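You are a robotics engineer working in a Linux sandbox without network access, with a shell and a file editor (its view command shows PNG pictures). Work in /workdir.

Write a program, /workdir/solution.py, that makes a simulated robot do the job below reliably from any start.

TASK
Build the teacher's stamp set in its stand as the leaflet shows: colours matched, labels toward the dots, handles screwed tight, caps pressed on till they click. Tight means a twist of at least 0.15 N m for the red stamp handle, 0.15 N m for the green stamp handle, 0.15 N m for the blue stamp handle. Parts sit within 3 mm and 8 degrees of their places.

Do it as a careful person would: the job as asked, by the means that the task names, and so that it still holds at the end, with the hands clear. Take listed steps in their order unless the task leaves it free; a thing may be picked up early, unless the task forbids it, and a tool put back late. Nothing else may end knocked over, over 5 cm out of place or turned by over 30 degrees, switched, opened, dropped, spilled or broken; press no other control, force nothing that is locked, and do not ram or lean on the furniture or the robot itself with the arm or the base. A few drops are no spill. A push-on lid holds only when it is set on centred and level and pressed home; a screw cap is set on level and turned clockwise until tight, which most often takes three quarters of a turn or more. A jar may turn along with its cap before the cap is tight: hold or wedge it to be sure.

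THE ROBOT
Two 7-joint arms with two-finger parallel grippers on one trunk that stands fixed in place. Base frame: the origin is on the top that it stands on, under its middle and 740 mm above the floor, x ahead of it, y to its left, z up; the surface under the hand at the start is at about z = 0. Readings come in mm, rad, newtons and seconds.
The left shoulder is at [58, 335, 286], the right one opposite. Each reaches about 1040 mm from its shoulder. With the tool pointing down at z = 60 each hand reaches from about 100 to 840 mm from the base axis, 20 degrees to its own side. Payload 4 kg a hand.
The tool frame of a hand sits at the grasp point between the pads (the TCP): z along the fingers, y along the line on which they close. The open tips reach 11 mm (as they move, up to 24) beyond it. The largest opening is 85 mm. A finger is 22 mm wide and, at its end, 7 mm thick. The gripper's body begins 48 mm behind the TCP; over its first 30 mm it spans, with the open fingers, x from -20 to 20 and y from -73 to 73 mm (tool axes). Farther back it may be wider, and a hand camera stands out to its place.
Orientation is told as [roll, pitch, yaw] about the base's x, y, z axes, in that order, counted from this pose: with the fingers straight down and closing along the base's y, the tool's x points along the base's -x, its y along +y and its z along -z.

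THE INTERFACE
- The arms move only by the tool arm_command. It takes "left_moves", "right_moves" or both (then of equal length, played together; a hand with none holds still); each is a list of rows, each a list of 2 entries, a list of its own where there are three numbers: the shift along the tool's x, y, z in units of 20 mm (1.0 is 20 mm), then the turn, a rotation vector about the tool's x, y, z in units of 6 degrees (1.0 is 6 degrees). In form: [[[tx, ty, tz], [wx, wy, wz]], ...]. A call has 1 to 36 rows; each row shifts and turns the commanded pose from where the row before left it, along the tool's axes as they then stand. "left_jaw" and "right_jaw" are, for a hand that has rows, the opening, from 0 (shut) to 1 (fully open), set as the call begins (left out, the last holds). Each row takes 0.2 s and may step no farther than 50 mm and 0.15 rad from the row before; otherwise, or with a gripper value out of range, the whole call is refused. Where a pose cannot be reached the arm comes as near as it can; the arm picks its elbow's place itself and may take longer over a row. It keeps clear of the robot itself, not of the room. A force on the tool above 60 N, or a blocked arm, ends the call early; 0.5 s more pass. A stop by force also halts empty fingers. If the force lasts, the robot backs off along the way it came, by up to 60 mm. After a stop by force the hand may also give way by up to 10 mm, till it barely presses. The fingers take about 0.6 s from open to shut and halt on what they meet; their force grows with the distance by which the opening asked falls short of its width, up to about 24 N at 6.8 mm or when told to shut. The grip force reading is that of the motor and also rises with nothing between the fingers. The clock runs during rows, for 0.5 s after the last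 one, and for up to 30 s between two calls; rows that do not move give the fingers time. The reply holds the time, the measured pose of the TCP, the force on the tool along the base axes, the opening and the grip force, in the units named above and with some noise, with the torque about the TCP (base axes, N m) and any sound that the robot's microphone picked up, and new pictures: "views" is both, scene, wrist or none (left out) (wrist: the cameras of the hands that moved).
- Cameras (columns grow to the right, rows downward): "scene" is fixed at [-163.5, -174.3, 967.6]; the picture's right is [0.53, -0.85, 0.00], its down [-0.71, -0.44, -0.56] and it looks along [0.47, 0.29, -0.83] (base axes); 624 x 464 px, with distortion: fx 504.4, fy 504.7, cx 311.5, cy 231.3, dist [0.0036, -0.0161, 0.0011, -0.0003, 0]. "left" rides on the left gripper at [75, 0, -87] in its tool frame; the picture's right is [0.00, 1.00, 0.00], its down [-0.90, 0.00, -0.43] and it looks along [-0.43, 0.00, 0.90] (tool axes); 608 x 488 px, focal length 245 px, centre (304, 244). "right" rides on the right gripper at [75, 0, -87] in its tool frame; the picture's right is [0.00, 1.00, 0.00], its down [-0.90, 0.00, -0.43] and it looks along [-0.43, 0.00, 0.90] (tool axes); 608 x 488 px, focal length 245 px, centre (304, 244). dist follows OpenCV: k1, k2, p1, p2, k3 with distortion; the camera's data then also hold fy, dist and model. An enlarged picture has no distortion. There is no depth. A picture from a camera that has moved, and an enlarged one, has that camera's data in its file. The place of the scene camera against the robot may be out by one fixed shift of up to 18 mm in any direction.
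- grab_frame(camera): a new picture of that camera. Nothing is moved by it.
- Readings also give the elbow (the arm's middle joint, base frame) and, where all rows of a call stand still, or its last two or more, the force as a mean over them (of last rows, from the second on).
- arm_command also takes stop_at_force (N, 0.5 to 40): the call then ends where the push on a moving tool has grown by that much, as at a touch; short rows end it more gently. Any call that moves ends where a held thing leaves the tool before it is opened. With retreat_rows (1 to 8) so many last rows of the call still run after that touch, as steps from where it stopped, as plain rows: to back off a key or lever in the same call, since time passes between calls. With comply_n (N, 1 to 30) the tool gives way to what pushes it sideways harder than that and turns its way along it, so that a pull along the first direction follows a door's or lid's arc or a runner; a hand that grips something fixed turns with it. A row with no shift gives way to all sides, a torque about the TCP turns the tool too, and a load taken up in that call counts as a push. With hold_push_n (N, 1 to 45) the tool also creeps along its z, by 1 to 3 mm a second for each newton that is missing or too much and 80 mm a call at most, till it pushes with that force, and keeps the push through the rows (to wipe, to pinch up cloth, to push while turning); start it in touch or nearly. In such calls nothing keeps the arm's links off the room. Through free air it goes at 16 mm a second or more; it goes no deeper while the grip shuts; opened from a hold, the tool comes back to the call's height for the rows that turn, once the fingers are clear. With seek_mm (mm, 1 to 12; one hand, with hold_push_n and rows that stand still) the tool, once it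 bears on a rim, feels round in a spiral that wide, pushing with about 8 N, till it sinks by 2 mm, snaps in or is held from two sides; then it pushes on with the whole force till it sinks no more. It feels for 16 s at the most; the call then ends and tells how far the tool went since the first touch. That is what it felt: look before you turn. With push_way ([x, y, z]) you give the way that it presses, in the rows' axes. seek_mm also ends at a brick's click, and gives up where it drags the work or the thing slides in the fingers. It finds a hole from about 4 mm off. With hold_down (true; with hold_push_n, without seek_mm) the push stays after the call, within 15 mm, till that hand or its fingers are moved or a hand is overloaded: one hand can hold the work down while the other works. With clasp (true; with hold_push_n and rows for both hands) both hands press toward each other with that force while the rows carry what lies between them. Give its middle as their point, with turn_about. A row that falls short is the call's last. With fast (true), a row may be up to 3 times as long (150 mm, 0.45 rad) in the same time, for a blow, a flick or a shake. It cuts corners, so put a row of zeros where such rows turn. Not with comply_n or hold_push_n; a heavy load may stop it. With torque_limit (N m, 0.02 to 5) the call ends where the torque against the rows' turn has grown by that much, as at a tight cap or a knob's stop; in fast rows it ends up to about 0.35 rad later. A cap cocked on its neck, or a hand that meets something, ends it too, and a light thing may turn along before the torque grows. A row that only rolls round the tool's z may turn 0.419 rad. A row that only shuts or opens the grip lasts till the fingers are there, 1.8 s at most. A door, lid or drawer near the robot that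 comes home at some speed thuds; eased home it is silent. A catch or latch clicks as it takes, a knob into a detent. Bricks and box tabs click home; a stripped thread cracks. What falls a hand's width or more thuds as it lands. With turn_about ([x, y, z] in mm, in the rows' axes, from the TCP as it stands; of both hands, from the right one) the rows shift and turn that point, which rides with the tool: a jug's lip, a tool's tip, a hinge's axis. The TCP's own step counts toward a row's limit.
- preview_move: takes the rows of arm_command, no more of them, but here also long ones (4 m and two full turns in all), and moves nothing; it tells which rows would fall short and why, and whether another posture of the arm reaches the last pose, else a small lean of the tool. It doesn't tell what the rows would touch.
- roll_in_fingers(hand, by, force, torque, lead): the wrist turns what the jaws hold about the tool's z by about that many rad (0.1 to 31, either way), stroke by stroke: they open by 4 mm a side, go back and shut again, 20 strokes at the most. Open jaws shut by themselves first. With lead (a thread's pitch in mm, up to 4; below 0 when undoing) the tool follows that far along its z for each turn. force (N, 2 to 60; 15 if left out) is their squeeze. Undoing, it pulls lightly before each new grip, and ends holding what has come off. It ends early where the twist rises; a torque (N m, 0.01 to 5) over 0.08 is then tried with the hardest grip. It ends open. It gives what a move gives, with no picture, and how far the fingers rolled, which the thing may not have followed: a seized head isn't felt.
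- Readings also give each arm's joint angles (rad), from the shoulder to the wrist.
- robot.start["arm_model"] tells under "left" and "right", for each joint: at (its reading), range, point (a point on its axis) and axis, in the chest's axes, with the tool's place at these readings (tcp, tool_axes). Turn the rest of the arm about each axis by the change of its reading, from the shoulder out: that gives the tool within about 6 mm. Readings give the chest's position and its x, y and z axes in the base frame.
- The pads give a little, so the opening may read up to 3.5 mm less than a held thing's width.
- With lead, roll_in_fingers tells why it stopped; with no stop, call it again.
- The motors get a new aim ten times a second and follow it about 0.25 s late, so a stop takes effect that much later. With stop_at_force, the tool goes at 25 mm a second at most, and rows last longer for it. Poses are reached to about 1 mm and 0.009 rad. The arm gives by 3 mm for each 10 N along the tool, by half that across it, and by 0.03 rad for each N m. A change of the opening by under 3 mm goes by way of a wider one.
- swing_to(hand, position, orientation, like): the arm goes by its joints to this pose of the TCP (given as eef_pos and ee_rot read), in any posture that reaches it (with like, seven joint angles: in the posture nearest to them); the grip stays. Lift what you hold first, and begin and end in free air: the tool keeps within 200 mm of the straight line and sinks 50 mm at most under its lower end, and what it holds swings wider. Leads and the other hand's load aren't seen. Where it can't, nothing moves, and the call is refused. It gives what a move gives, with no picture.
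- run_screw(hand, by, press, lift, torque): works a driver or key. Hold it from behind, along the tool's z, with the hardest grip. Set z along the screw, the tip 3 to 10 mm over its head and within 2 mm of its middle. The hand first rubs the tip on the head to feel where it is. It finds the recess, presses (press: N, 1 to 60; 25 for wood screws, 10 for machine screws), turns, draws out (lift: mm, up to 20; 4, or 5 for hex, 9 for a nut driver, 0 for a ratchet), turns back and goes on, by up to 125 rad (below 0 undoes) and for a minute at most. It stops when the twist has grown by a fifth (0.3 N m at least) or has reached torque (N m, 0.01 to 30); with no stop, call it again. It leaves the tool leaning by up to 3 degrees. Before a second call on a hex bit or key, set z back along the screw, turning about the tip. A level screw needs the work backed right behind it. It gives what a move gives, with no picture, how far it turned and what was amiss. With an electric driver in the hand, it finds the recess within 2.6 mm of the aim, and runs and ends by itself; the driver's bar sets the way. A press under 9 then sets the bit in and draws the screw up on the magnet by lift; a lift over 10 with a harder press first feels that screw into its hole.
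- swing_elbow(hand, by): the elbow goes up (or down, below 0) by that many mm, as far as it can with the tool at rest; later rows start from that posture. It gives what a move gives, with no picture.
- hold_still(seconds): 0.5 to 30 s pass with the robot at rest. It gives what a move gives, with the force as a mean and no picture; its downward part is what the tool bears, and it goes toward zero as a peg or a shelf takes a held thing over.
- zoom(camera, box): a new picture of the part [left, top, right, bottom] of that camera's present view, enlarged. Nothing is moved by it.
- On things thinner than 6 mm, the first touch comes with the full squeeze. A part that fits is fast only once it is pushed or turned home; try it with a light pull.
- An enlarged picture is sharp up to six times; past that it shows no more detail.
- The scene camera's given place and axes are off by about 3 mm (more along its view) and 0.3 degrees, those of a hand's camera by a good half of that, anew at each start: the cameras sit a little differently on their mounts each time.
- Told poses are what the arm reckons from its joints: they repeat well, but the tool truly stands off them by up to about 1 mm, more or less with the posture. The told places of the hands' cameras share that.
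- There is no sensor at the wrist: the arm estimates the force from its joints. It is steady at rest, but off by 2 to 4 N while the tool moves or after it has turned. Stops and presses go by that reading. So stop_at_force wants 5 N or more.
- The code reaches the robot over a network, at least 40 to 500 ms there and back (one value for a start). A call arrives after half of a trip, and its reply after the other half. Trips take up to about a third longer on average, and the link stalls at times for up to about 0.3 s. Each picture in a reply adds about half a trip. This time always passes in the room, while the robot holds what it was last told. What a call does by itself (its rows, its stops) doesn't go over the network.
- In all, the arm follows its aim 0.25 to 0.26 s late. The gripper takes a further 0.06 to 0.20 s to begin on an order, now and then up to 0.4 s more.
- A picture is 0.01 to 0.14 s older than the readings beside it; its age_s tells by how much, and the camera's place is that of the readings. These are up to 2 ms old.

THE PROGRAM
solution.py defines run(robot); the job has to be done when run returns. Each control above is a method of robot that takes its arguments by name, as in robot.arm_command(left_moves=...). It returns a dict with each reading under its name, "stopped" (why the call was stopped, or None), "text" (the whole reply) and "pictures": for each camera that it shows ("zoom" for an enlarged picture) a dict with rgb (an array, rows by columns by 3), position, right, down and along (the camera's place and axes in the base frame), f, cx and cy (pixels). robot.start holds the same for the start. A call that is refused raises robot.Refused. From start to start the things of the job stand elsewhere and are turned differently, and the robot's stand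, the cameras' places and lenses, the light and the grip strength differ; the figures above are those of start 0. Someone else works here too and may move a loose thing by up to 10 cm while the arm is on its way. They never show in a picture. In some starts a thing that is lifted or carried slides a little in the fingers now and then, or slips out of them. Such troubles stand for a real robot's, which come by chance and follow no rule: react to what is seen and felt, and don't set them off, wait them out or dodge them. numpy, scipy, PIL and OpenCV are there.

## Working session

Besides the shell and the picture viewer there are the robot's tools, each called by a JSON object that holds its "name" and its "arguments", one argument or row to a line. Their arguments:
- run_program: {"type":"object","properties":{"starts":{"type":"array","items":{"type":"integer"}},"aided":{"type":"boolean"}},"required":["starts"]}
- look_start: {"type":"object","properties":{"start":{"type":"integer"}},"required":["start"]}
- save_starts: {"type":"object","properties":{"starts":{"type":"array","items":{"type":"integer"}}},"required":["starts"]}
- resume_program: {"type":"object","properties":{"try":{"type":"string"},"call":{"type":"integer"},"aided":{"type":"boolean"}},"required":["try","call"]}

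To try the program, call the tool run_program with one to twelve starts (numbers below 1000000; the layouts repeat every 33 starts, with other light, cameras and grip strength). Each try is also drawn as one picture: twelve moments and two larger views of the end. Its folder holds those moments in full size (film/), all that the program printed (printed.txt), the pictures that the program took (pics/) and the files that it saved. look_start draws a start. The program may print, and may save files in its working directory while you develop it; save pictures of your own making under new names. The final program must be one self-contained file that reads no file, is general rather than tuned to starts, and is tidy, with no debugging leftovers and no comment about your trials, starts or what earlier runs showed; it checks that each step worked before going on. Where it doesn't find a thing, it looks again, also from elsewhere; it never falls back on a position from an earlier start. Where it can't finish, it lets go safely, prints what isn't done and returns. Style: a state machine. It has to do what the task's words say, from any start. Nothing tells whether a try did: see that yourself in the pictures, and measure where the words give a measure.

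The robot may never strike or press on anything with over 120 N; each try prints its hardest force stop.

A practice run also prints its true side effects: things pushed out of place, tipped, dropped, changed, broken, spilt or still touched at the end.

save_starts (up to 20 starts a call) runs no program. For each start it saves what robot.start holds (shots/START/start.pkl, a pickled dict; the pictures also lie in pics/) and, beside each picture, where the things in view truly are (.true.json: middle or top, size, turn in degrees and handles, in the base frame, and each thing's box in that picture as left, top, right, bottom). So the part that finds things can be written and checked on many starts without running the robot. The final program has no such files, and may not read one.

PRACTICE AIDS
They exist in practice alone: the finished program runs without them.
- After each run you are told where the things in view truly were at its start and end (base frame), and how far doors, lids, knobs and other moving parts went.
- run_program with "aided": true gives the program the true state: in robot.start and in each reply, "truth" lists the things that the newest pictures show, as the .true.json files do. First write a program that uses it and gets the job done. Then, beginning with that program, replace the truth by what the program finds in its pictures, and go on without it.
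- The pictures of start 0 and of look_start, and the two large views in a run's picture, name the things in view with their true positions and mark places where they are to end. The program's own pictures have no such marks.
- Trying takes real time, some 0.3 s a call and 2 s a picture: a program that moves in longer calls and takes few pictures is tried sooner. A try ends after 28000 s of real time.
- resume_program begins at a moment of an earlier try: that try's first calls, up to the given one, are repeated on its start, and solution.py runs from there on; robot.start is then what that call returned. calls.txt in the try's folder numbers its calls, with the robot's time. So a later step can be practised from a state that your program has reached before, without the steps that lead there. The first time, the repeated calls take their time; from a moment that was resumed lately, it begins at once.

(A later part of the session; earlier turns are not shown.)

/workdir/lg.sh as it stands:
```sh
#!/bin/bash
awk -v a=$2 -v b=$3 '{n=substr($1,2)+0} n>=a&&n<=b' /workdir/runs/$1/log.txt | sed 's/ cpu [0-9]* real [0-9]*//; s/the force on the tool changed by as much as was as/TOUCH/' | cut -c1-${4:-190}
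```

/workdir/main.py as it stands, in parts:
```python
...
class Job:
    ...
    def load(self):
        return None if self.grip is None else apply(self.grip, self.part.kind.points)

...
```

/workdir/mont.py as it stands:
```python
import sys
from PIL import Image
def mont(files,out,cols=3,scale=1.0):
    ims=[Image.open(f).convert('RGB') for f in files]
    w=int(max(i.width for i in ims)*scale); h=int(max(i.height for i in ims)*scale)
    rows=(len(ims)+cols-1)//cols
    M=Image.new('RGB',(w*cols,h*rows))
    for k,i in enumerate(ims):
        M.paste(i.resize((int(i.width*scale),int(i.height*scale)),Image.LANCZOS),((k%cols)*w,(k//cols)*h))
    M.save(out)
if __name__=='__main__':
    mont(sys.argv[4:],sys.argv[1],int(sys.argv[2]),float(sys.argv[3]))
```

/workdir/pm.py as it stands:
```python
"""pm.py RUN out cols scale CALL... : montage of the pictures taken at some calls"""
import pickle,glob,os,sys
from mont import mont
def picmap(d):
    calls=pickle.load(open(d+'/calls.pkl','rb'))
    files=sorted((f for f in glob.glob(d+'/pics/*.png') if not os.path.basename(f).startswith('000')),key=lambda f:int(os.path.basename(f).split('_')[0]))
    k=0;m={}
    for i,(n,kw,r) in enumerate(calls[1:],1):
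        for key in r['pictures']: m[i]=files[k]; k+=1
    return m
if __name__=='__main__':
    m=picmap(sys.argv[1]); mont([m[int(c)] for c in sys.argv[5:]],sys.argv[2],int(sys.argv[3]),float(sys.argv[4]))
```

View /workdir/runs/024_start199/film.png

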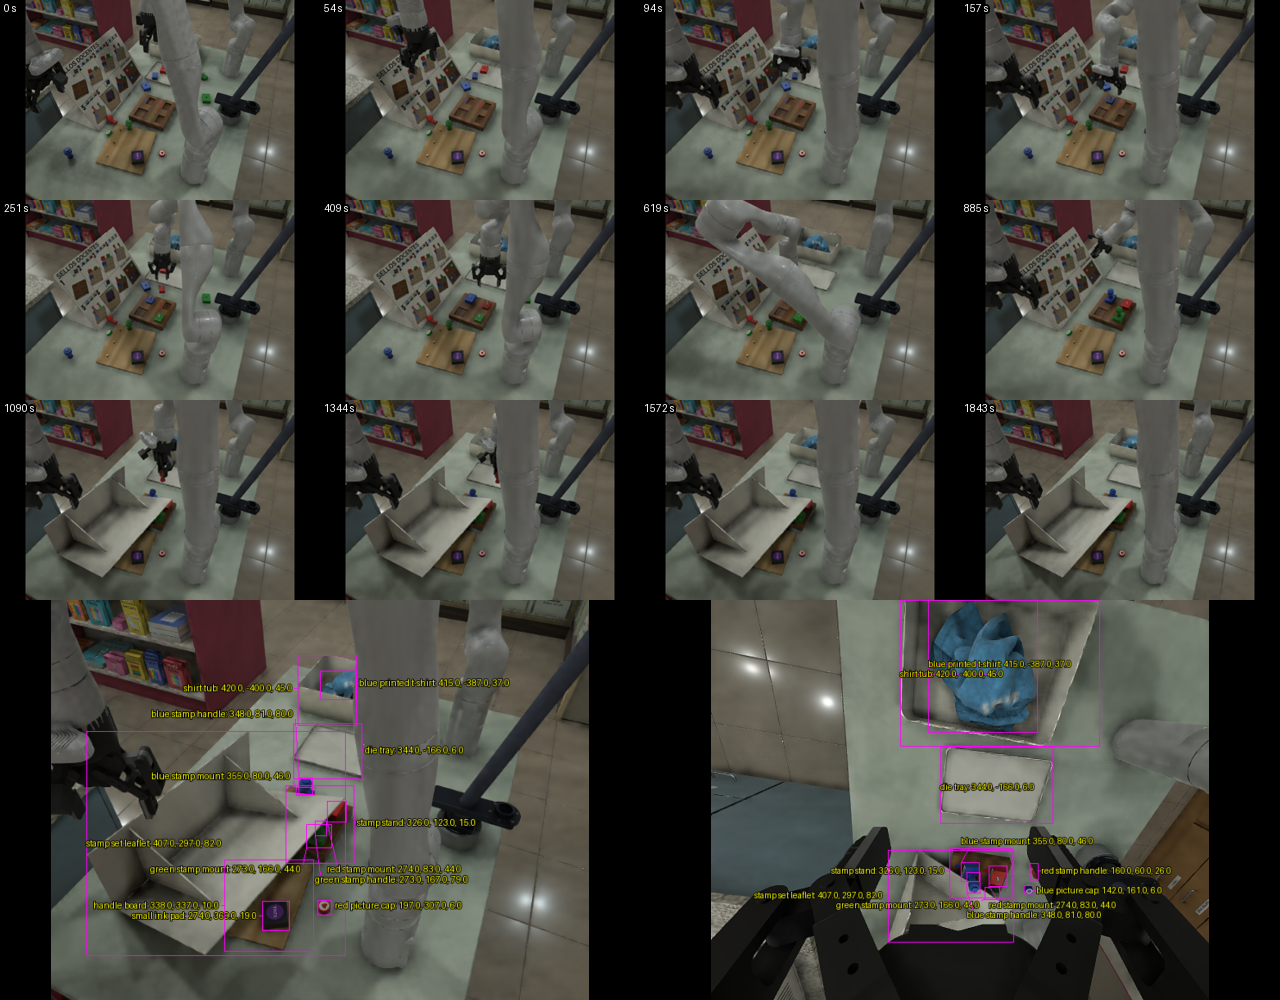

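```bash
cd /workdir; ./lg.sh 024_start199 407 490 210; (python3 snap.py runs/024_start199 417 428 446 456 > v/s199.txt 2>&1 &)
```

```text
[407 787s]    trace green handle (274.5,166.7,52.9 y89.8 t0.0) moved [-0.2 -0.1 -0.1] 0.9d q 0.67 ERR [ 0.5 -0.3 -0.1] true y-15.0 t0
[407 787s] NEXT_PART green handle left
[407 787s] FIND red handle left
[407 787s]    best_hint [472. 253.  17.] [1141. 1125.] None v0
[410 792s]    raise_elbow l swing_elbow 59 j [-0.15  0.28 -0.91  2.26  0.34  0.72  2.1 ] elbow [170. 354. 691.] want [117. 290. 701.] 
[416 799s]    identify red handle (446.3,253.5,10.2 y-14.4 t78.2) q 0.97 ERR [-0.4  0.6 -0.5] true y112.0 t77 
[416 799s]    settled (446.3,253.5,10.2 y-14.4 t78.2) ERR [-0.4  0.6 -0.5] true y112.0 t77
[416 799s] PICK red handle left
[416 799s]    grasp 10.7 right az -172 pitch 120 w 29 slack 14.0
[422 817s]    retrace (447.7,253.1,10.9 y-13.9 t77.8) moved [1.7 0.3 0.3] 0.7d q 0.95 ERR [1.  0.1 0.4] true y112.0 t77
[424 821s]    move r stop=7.0 at [474.  250.5  30.9] off [0.1 0.5 1.6] w 43.2 F [-0.9, 0.1, 1.5]  
[425 823s]    move r open=0.0 at [473.7 250.5  30.9] w 28.7 F [-1.0, 0.1, 1.0]  
[427 824s] CHECK_GRIP red handle right
[428 824s]    trace_held (418.0,255.1,146.2 y-13.7 t76.6) moved [-2.6  0.3  0.9] 2.2d q 0.84 ERR [ 1.1 -0.5  0.3] true y113.0 t77
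[428 824s] SET_DOWN red handle right
[428 824s]    spots 60 (213.2,-11.4,14.3 y-60.0 t90.0) (189.2,-11.4,14.3 y-60.0 t90.0)
[431 833s]    trace_held (215.1,-12.4,148.4 y-59.7 t91.6) moved [ 0.1 -0.1 -0.2] 1.4d q 0.78 ERR [ 0.9 -0.   0.7] true y36.0 t91
[433 840s]    move r stop=7.0 at [232.3 -36.7  34.6] off [-0.  -0.2 -0.3] w 28.7 F [-0.4, -2.2, 0.2] foot [213.2 -11.5  20.2]  
[434 843s]    move r X stop=7.0 at [232.4 -35.8  29.1] off [ 0.1  0.5 10.2] w 28.7 F [-0.8, 1.3, 1.3] foot [213.2 -10.6  14.7] TOUCH 
[437 846s] FIND red handle right
[437 846s]    best_hint [232. -35.  14.] [] handle v0
[445 854s]    identify red handle (215.4,-7.8,12.2 y-67.6 t83.5) q 0.98 ERR [ 1.4 -0.1  1.1] true y48.0 t83 
[445 854s]    settled (215.4,-7.8,12.2 y-67.6 t83.5) ERR [ 1.4 -0.1  1.1] true y48.0 t83
[445 854s] PICK red handle right
[445 854s]    grasp 5.8 right az -164 pitch 45 w 29 slack 14.0
[449 862s]    retrace (215.8,-8.3,12.2 y-65.7 t83.6) moved [ 0.5  0.  -0.4] 1.7d q 0.99 ERR [ 1.8 -0.6  1.1] true y48.0 t83
[451 866s]    move r stop=7.0 at [244.1 -45.   28.2] off [-0.2 -0.6  0.2] w 42.9 F [1.3, -0.5, -0.6]  
[452 867s]    move r open=0.0 at [243.9 -45.   28.2] w 28.7 F [1.1, -0.6, -0.3]  
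[454 869s] CHECK_GRIP red handle right
[455 869s]    trace_held (233.2,-29.7,149.3 y-67.7 t85.6) moved [-0.7 -0.2  0.8] 2.2d q 0.93 ERR [ 1.2 -1.1  1.3] true y48.0 t83
[455 869s] SET_DOWN red handle right
[455 869s]    spots 60 (616.0,-180.0,0.0 y0.0 t0.0) (544.0,-180.0,0.0 y-30.0 t0.0)
[458 880s]    trace_held (621.3,-179.3,85.7 y-0.1 t6.5) moved [ 1.5 -0.   0.7] 6.7d q 1.00 ERR [ 1.4 -0.   1.5] true y160.0 t2
[460 885s]    move r stop=7.0 at [ 605.7 -182.9   55.5] off [-0.5  0.1  0.6] w 28.7 F [-0.1, 0.5, 0.5] foot [ 615.8 -180.2    6.7]  
[461 888s]    move r X stop=7.0 at [ 607.4 -183.1   50.4] off [ 0.7 -0.1 11.5] w 28.7 F [-1.1, -1.0, 1.2] foot [ 617.6 -180.4    1.6] TOUCH 
[464 891s] FIND red handle right
[464 891s]    best_hint [ 617. -180.   33.] [] handle v0
[472 899s]    identify red handle (615.3,-181.8,1.0 y121.3 t0.1) q 0.99 ERR [ 0.3 -0.7  1. ] true y160.0 t0 
[472 899s]    settled (615.3,-181.7,1.0 y122.0 t0.0) ERR [ 0.3 -0.7  1. ] true y160.0 t0
[472 899s] PICK red handle right
[472 899s]    grasp 0.0 right az 149 pitch 0 w 29 slack 14.0
[476 909s]    retrace (615.4,-181.3,1.5 y121.9 t0.0) moved [ 0.5  0.1 -0.4] 0.2d q 0.97 ERR [ 0.4 -0.3  1.5] true y160.0 t0
[478 913s]    move r stop=7.0 at [ 614.5 -181.2   52.2] off [-0.9  0.1 -0.9] w 42.3 F [-0.2, 1.1, 1.3]  
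[479 914s]    move r open=0.0 at [ 614.6 -181.4   52.3] w 28.7 F [-0.6, 0.9, 2.2]  
[481 916s] CHECK_GRIP red handle right
[482 916s]    trace_held (615.6,-181.9,71.6 y122.0 t0.4) moved [-0.1 -0.  -0.5] 0.2d q 0.97 ERR [0.8 0.1 0.6] true y160.0 t0
[482 916s] CARRY red handle right
[485 921s]    fit_stand (331.1,147.9,-0.2 y76.8 t0.0) q 0.01 ERR [ 5.1 24.9 -0.2] true y89.0 t0
[485 921s]    fit_stand (475.5,195.7,0.0 y60.0 t0.0) q 0.00 ERR [149.5  72.7   0. ] true y89.0 t0
[485 921s]    fit_stand (484.5,195.7,0.0 y150.0 t0.0) q 0.00 ERR [158.5  72.7  -0. ] true y89.0 t0
[485 921s]    fit_stand (475.5,195.7,0.0 y-120.0 t0.0) q 0.00 ERR [149.5  72.7  -0. ] true y89.0 t0
[485 921s]    fit_stand (484.5,195.7,0.0 y-30.0 t0.0) q 0.00 ERR [158.5  72.7   0. ] true y89.0 t0
[485 921s] CARRY red handle right
[488 923s]    fit_stand (322.9,135.1,-1.3 y72.5 t0.0) q 0.06 ERR [-3.1 12.1 -1.3] true y89.0 t0
[488 923s]    fit_stand (481.5,189.7,0.0 y60.0 t0.0) q 0.00 ERR [155.5  66.7   0. ] true y89.0 t0
[488 923s]    fit_stand (490.5,189.7,0.0 y150.0 t0.0) q 0.00 ERR [164.5  66.7  -0. ] true y89.0 t0
[488 923s]    fit_stand (481.5,189.7,0.0 y-120.0 t0.0) q 0.00 ERR [155.5  66.7  -0. ] true y89.0 t0
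[488 923s]    fit_stand (490.5,189.7,0.0 y-30.0 t0.0) q 0.00 ERR [164.5  66.7   0. ] true y89.0 t0
[488 923s] CARRY red handle right
```

```bash
cd /workdir; python3 - <<'E'
import pickle,numpy as np
c=pickle.load(open('runs/024_start199/calls.pkl','rb'))
last=None
for i in list(range(0,3))+list(range(405,490)):
    n,k,r=c[i]
    t=[t for t in r.get('truth') or [] if 'leaflet' in t['name']]
    s=(t[0]['centre'],t[0].get('yaw'),t[0].get('tilt')) if t else None
    heard=[l for l in r.get('text','').splitlines() if 'heard' in l]
    if (s and s!=last) or heard or (i>454 and n not in('preview_move','zoom','grab_frame')): print(i,n,r.get('clock'),len(k.get('right_moves',[])),r.get('right_eef_pos'),r.get('right_ee_rot'),r.get('right_elbow'),s if s!=last else '',heard)
    if s: last=s
E
python3 pm.py runs/024_start199 v/a.png 3 0.7 458 467 469 476 482 485
```

```text
0 start 0.0 0 [375.7, 22.5, 301.6] [0.0, 0.0, 0.002] [174.9, -212.0, 673.0] ([590.0, 110.0, 133.0], -90.0, 0) []
457 arm_command 880.1 16 [604.8, -183.6, 132.3] [0.009, 0.822, -2.864] [282.9, -273.1, 637.9]  []
459 arm_command 881.3 1 [605.9, -183.3, 132.1] [0.011, 0.71, -2.862] [272.1, -277.1, 646.1]  []
460 arm_command 885.0 2 [605.7, -182.9, 55.5] [0.011, 0.71, -2.862] [335.1, -255.1, 595.0] None []
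461 arm_command 887.9 15 [607.4, -183.1, 50.4] [0.011, 0.712, -2.862] [339.9, -253.0, 591.0] None []
462 arm_command 889.6 4 [606.4, -183.5, 50.7] [0.011, 0.712, -2.862] [340.0, -253.8, 591.0] None []
464 arm_command 891.1 4 [577.9, -191.4, 96.9] [0.011, 0.712, -2.862] [292.1, -268.0, 631.1] None []
466 arm_command 894.5 8 [565.7, -194.6, 174.4] [0.0, 0.0, -2.882] [301.2, -284.2, 628.0] None []
467 arm_command 896.3 4 [565.8, -194.5, 174.4] [0.0, 0.0, -2.882] [301.2, -284.2, 628.0] None []
469 arm_command 897.7 3 [614.0, -147.0, 174.0] [0.0, -0.002, -2.882] [339.1, -255.0, 591.8] ([593.0, 119.0, 133.0], -89.0, 0) []
471 arm_command 899.1 3 [630.7, -212.7, 174.2] [-0.006, -0.001, -2.882] [346.0, -288.9, 592.0] None []
473 arm_command 905.3 4 [631.0, -212.7, 174.1] [-0.006, -0.001, -2.882] [346.0, -288.9, 592.0] None []
475 arm_command 908.7 13 [614.6, -181.8, 97.0] [-0.005, 0.004, -1.55] [378.0, -316.9, 561.9] None []
477 arm_command 910.3 3 [614.8, -181.7, 97.3] [-0.003, 0.003, -1.552] [377.1, -316.1, 561.9] None []
478 arm_command 912.7 1 [614.5, -181.2, 52.2] [-0.005, 0.003, -1.552] [393.2, -311.9, 542.0] None []
479 arm_command 914.5 4 [614.6, -181.4, 52.3] [-0.005, 0.003, -1.552] [393.0, -313.1, 542.1] None []
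481 arm_command 916.0 4 [615.3, -182.0, 123.8] [-0.007, 0.005, -1.553] [368.8, -318.0, 571.0] ([577.0, 121.0, 135.0], -92.0, 1) []
482 zoom None 0 None None None ([577.0, 120.0, 135.0], -92.0, 1) []
483 preview_move None 18 None None None ([577.0, 120.0, 134.0], -93.0, 1) []
484 arm_command 920.7 18 [253.1, 51.9, 180.9] [-0.009, 0.0, -2.128] [188.1, -202.0, 666.0] ([404.0, 244.0, 137.0], -103.0, 68) []
486 preview_move None 4 None None None ([404.0, 245.0, 137.0], -103.0, 68) []
487 arm_command 923.1 3 [246.7, 39.8, 213.3] [-0.003, 0.005, -2.136] [169.8, -224.2, 678.0] ([401.0, 240.0, 123.0], -99.0, 76) []
488 grab_frame None 0 None None None ([401.0, 240.0, 124.0], -99.0, 76) []
489 preview_move None 5 None None None ([402.0, 240.0, 124.0], -99.0, 76) []Traceback (most recent call last):
  File "/workdir/pm.py", line 12, in <module>
    m=picmap(sys.argv[1]); mont([m[int(c)] for c in sys.argv[5:]],sys.argv[2],int(sys.argv[3]),float(sys.argv[4]))
                                 ~^^^^^^^^
KeyError: 467
```

View /workdir/v/a.png

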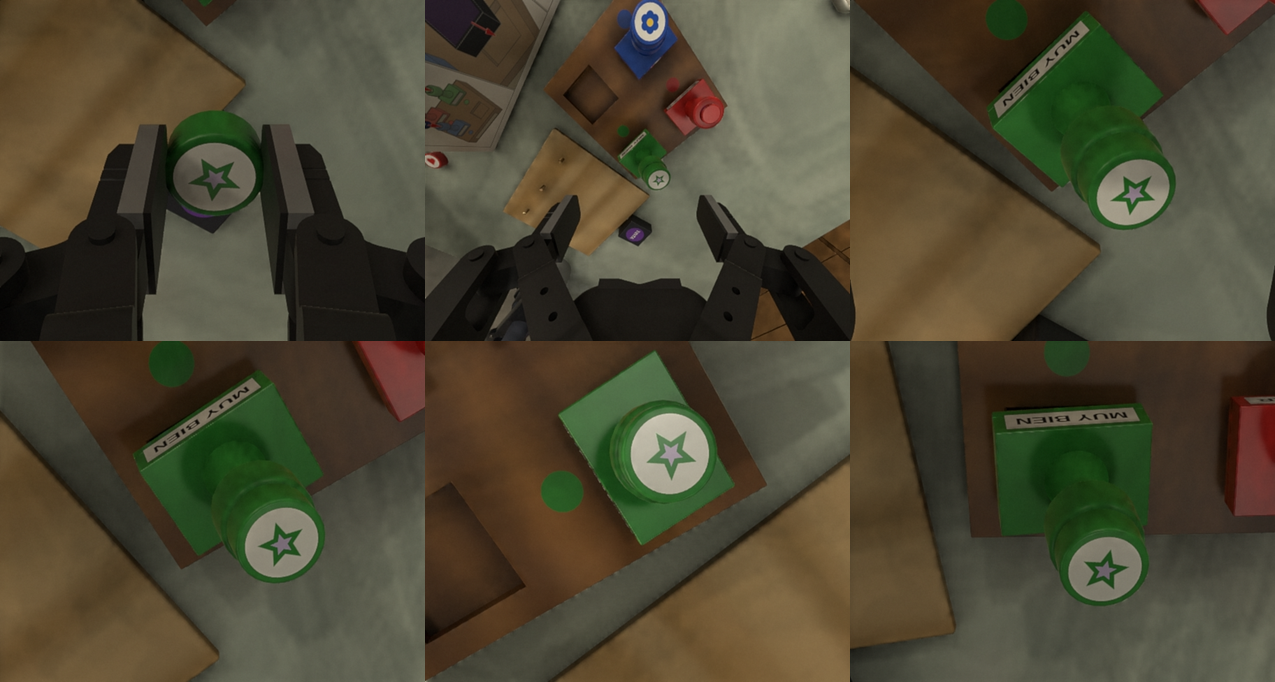

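```bash
cd /workdir; cat v/s199.txt; ls -la v/snap_024* ; wc -l src/*.py
```

```text
    94 src/10_base.py
    30 src/15_hand.py
   223 src/20_arm.py
   114 src/30_view.py
    42 src/40_stereo.py
   100 src/45_edges.py
    85 src/50_stand.py
   323 src/55_parts.py
   244 src/60_world.py
   349 src/70_plan.py
   580 src/80_job.py
  2184 totalls: cannot access 'v/snap_024*': No such file or directory
```

```bash
cd /workdir; cat src/60_world.py
```

```text
# ---------------------------------------------------------------------------------------- what is on the table

HIGHEST = 290.0
TALL = 65.0
MAP_CELL = 8.0
MAP = np.stack(np.broadcast_arrays(np.arange(-200.0, 1150.0, MAP_CELL)[:, None],
                                   np.arange(-900.0, 950.0, MAP_CELL), 0.0), axis=-1)


def balls(points, radius):
    """Obstacles are rows of x, y, z and a radius."""
    return np.column_stack([points, np.full(len(points), radius)])


def rod(start, end, radius):
    count = 2 + int(np.linalg.norm(np.subtract(end, start)) / (0.5 * radius))
    return balls(np.linspace(start, end, count), radius)


def thinned(points, cell, least):
    """The mean of the points in each cube that holds at least so many."""
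    _, index, counts = np.unique(np.floor(points / cell), axis=0, return_inverse=True, return_counts=True)
    sums = np.column_stack([np.bincount(index.ravel(), points[:, axis], len(counts)) for axis in range(3)])
    return (sums / counts[:, None])[counts >= least]


MAST = np.vstack([rod((0, 0, 0), (0, 0, 50), 50.0), rod((0, 0, 100), (-130, 0, 600), 30.0),
                  balls(lattice((-110, -18, 100), (58, 18, 100), 12.0), 12.0)])


class Leaflet:
    """The steep sheet among the tall points, filled up to a whole tent."""

    def __init__(self, points):
        self.frame, self.balls = None, np.zeros((0, 4))
        if len(points) < 200:
            return
        chance, on = np.random.default_rng(0), np.zeros(len(points), bool)
        for a, b, c in chance.choice(points, (400, 3)):
            normal = unit(np.cross(b - a, c - a))
            near = np.abs((points - a) @ normal) < 4.0
            if 0.15 < abs(normal[2]) < 0.7 and near.sum() > on.sum():
                on = near
        if on.sum() < 150:
            return
        middle = points[on].mean(axis=0)
        normal = np.linalg.svd(points[on] - middle, full_matrices=False)[2][2]
        normal *= np.sign(normal[2])
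        back = -unit(normal * [1, 1, 0])
        self.slope = normal[2] / np.hypot(*normal[:2])
        foot = middle - middle[2] * (UP + self.slope * back)
        self.frame = pose(foot, np.column_stack([np.cross(back, UP), back, UP]))
        along = np.sort(apply(inverse(self.frame), points[on])[:, 0])
        along = max(np.split(along, 1 + np.flatnonzero(np.diff(along) > 30.0)), key=len)
        self.ends = along[2] - 5.0, along[-3] + 5.0
        sheet = lattice((self.ends[0], 0, 0), (self.ends[1], 0, 270), 12.0)
        sheet[:, 1] = self.slope * sheet[:, 2]
        rear = lattice((self.ends[0], 270 * self.slope, 0), (self.ends[1], 200, 270), 25.0)
        self.balls = balls(apply(self.frame, np.vstack([sheet, rear])), 3.0)

    def covers(self, point):
        if self.frame is None:
            return False
        along, back, height = apply(inverse(self.frame), point)
        return self.ends[0] < along < self.ends[1] and (self.slope - 0.25) * height - 4.0 < back < 200.0

    def is_near(self, point):
        return np.linalg.norm(self.balls[:, :3] - point, axis=1).min(initial=np.inf) < 110.0

    def stroke(self, point):
        """The stops and the direction of a finger tip that pushes the end near a point in by its edge, then back."""
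        along = apply(inverse(self.frame), point)[0]
        end = min(self.ends, key=lambda end: abs(end - along))
        inward, way = np.sign(np.mean(self.ends) - end), unit([0.0, 0.84, -1.0])
        stops = [(-22, -45, 0), (-22, 18, 0), (11, 18, 0), (0, -25, 0), (60, -25, 0), (60, -25, 80), (60, -25, 0)]
        tips = [[end + inward * aside, 80.0 * self.slope + back, 80.0] + depth * way for aside, depth, back in stops]
        return apply(self.frame, tips), self.frame[:3, :3] @ way


@dataclass(eq=False)
class Hint:
    """A low patch of colour that may be a part."""
    colour: str
    point: np.ndarray
    areas: list = field(default_factory=list)
    kind: Kind = None
    visits: int = 0


@dataclass(eq=False)
class Sighting:
    """A part that close pictures show, with the share of its edges that they bear out."""
    part: Part
    pose: np.ndarray
    share: float
    hint: Hint


class World:
    """The table, the obstacles, the stand with what is in it, and hints to the loose parts."""

    def __init__(self):
        self.stand = None
        self.placed = []
        self.edges = np.zeros((0, 3))
        self.leaflet = Leaflet(self.edges)
        self.seen = np.zeros(MAP.shape[:2], bool)
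        self.table = np.zeros(MAP.shape[:2], bool)
        self.inland = np.zeros(MAP.shape[:2])
        self.hints = []
        self.signs = {colour: [colour] for colour in POCKETS}  # the masks that show the parts of each colour

    def add_station(self, views):
        """Takes in three whole pictures from one station."""
        for view in views:
            self.seen |= ~view.lookup(view.fingers, view.project(MAP), True)
            self.table |= view.lookup(view.masks["table"] & ~view.fingers, view.project(MAP), False)
        self.measure_table()
        pixels, points = edge_points(views, HIGHEST)
        self.edges = np.vstack([self.edges, thinned(points[points[:, 2] > 4.0], 6.0, 3)])
        self.leaflet = Leaflet(self.edges[self.edges[:, 2] > 40.0])
        self.add_hints(views[0], pixels, points[:, 2])

    def measure_table(self):
        """Works out how far each spot lies inside the table's rim."""
        pieces = patches(ndimage.binary_opening(self.table, iterations=2), 1, 2)
        top = np.zeros(self.table.shape, np.uint8)
        if pieces:
            cv2.fillConvexPoly(top, cv2.convexHull(np.argwhere(max(pieces, key=np.sum))[:, ::-1].astype(np.int32)), 1)
        self.inland = MAP_CELL * (ndimage.distance_transform_edt(top) - ndimage.distance_transform_edt(1 - top))

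    def inside_rim(self, point):
        cell = np.clip(np.round((point[:2] - MAP[0, 0, :2]) / MAP_CELL).astype(int), 0, np.array(MAP.shape[:2]) - 1)
        return self.inland[tuple(cell)] - np.linalg.norm((point - MAP[tuple(cell)])[:2])

    def is_table(self, point, radius):
        """Whether most of a disc was seen to be table."""
        disc = np.linalg.norm(MAP[..., :2] - point[:2], axis=-1) < radius
        return self.table[disc].sum() > max(0.6 * self.seen[disc].sum(), 0.2 * disc.sum())

    def add_hints(self, view, pixels=np.zeros((0, 2), int), heights=np.zeros(0)):
        """Notes the coloured patches of a picture; the heights of some pixels may be known."""
        hidden = view.fingers | view.drawn([solid for colour in POCKETS for solid in self.built(colour)], 4)
        if not len(heights) and self.leaflet.frame is not None:
            hidden |= view.drawn([self.leaflet.balls[:, :3]])
        for colour, signs in self.signs.items():
            for patch in (patch for sign in signs for patch in patches(view.masks["faint " + sign] & ~hidden, 6, 4)):
                known = heights[cv2.dilate(patch.astype(np.uint8), np.ones((5, 5)))[pixels[:, 1], pixels[:, 0]] > 0]
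                height = np.median(known) if len(known) > 5 else 12.0
                pixel = np.argwhere(patch).mean(axis=0)[::-1]
                point, ray = view.on_level(pixel, height), view.rays(pixel)
                area = patch.sum() * (np.linalg.norm(point - view.pose[:3, 3]) / view.f) ** 2 / np.linalg.norm(ray) ** 3
                if -12.0 < height < 115.0 and 20.0 < area < 6000.0:
                    self.hint_at(colour, point).areas.append(area)

    def hint_at(self, colour, point):
        for hint in self.hints:
            if hint.colour == colour and np.linalg.norm((hint.point - point)[:2]) < 22.0:
                return hint
        self.hints.append(Hint(colour, point))
        return self.hints[-1]

    def may_be_loose(self, colour, point):
        """False for a patch that is a drawing on the leaflet, a dot, a part in its place, or off the table."""
        spots = [(*DOTS[colour], STAND_TOP)] if colour in DOTS else []
        spots += [(*POCKETS[colour][0], part.kind.seat + part.kind.middle[2])
                  for part in self.placed if part.colour == colour]
        local = apply(inverse(self.stand), point)
        return (all(np.linalg.norm(local - spot) > 12.0 for spot in spots)
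                and not self.leaflet.covers(point) and self.inside_rim(point) > -30.0)

    def sightings(self, views, colour, sign, up):
        """Yields the loose parts of a colour that one mask of close pictures shows, and notes them at their hints."""
        for point, outlines in matched_patches(views, sign, self.built(colour)):
            whole, on_stand = np.mean([outline.free for outline in outlines]) > 0.6, self.on_stand(point, 0.0)
            if self.may_be_loose(colour, point) and (whole or not on_stand):
                hint = self.hint_at(colour, point)
                if whole:
                    part, T, share = identify(point, outlines, sign, up)
                    afloat = apply(T, part.kind.points)[:, 2].min() > 30.0 and not on_stand
                    if share > (0.75 if afloat else 0.58):
                        hint.kind, hint.point = part.kind, apply(T, part.kind.middle)
                        yield Sighting(part, T, share, hint)

    def best_sighting(self, views, part, up):
        for sign in self.signs[part.colour]:
            found = [sighting for sighting in self.sightings(views, part.colour, sign, up) if sighting.part == part]
            if found:
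                return max(found, key=lambda sighting: sighting.share)
        return None

    def best_hint(self, part):
        """The hint at which a part is likeliest to be, or None."""
        def doubt(hint):
            if hint.kind:
                return 1.2 * hint.visits + (-1.0 if hint.kind is part.kind else 4.0)
            size = abs(np.log(max(hint.areas) / part.kind.area)) if hint.areas else 0.8
            return 1.2 * hint.visits + size + 0.8 / max(len(hint.areas), 1)

        hints = [hint for hint in self.hints if hint.colour == part.colour and doubt(hint) < 3.9
                 and (hint.kind or self.may_be_loose(hint.colour, hint.point))]
        return min(hints, key=doubt, default=None)

    def take(self, part, point):
        """Forgets a part that was lifted from a point."""
        self.hints.remove(self.hint_at(part.colour, point))
        size = np.linalg.norm(np.ptp(part.kind.points, axis=0))
        self.edges = self.edges[np.linalg.norm(self.edges - point, axis=1) > size / 2]

    def expect(self, part, point):
        """Notes where a part was let go. The ink pad may now lie on its label and show only its dark box."""
        self.hints.append(Hint(part.colour, point, kind=part.kind))
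        if part.kind is PAD:
            self.signs[part.colour] = [part.colour, "dark"]

    def on_stand(self, points, margin):
        return (np.abs(apply(inverse(self.stand), points)[..., :2]) < STAND_HALF + margin).all(axis=-1)

    def placed_solids(self, stand):
        return [apply(part.place(stand), solid) for part in self.placed for solid in part.kind.solids]

    def built(self, colour):
        """The solids of one colour that belong to the stand: its dot, and the parts in their places."""
        if self.stand is None:
            return []
        dots = [apply(self.stand, rings((STAND_TOP, DOT_RADIUS)) + (*DOTS[colour], 0.0))] if colour in DOTS else []
        return dots + [apply(part.place(self.stand), solid)
                       for part in self.placed if part.colour == colour for solid in part.kind.solids]

    def obstacles(self):
        """Everything tall, and the stand with the parts in it."""
        found = [self.leaflet.balls]
        tall = self.edges[self.edges[:, 2] > TALL]
        if self.stand is not None:
            tall = tall[~self.on_stand(tall, 5.0) | (tall[:, 2] > 130.0)]
            top = lattice((*-STAND_HALF, STAND_TOP), (*STAND_HALF, STAND_TOP), 8.0)
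            found.append(balls(apply(self.stand, top), 0.0))
            for part in self.placed:
                for solid in part.kind.solids:
                    skin = solid if len(solid) > 8 else lattice(solid.min(axis=0), solid.max(axis=0), 9.0)
                    found.append(balls(apply(part.place(self.stand), skin), 0.5))
        return np.vstack(found + [balls(tall, 3.0)])
```

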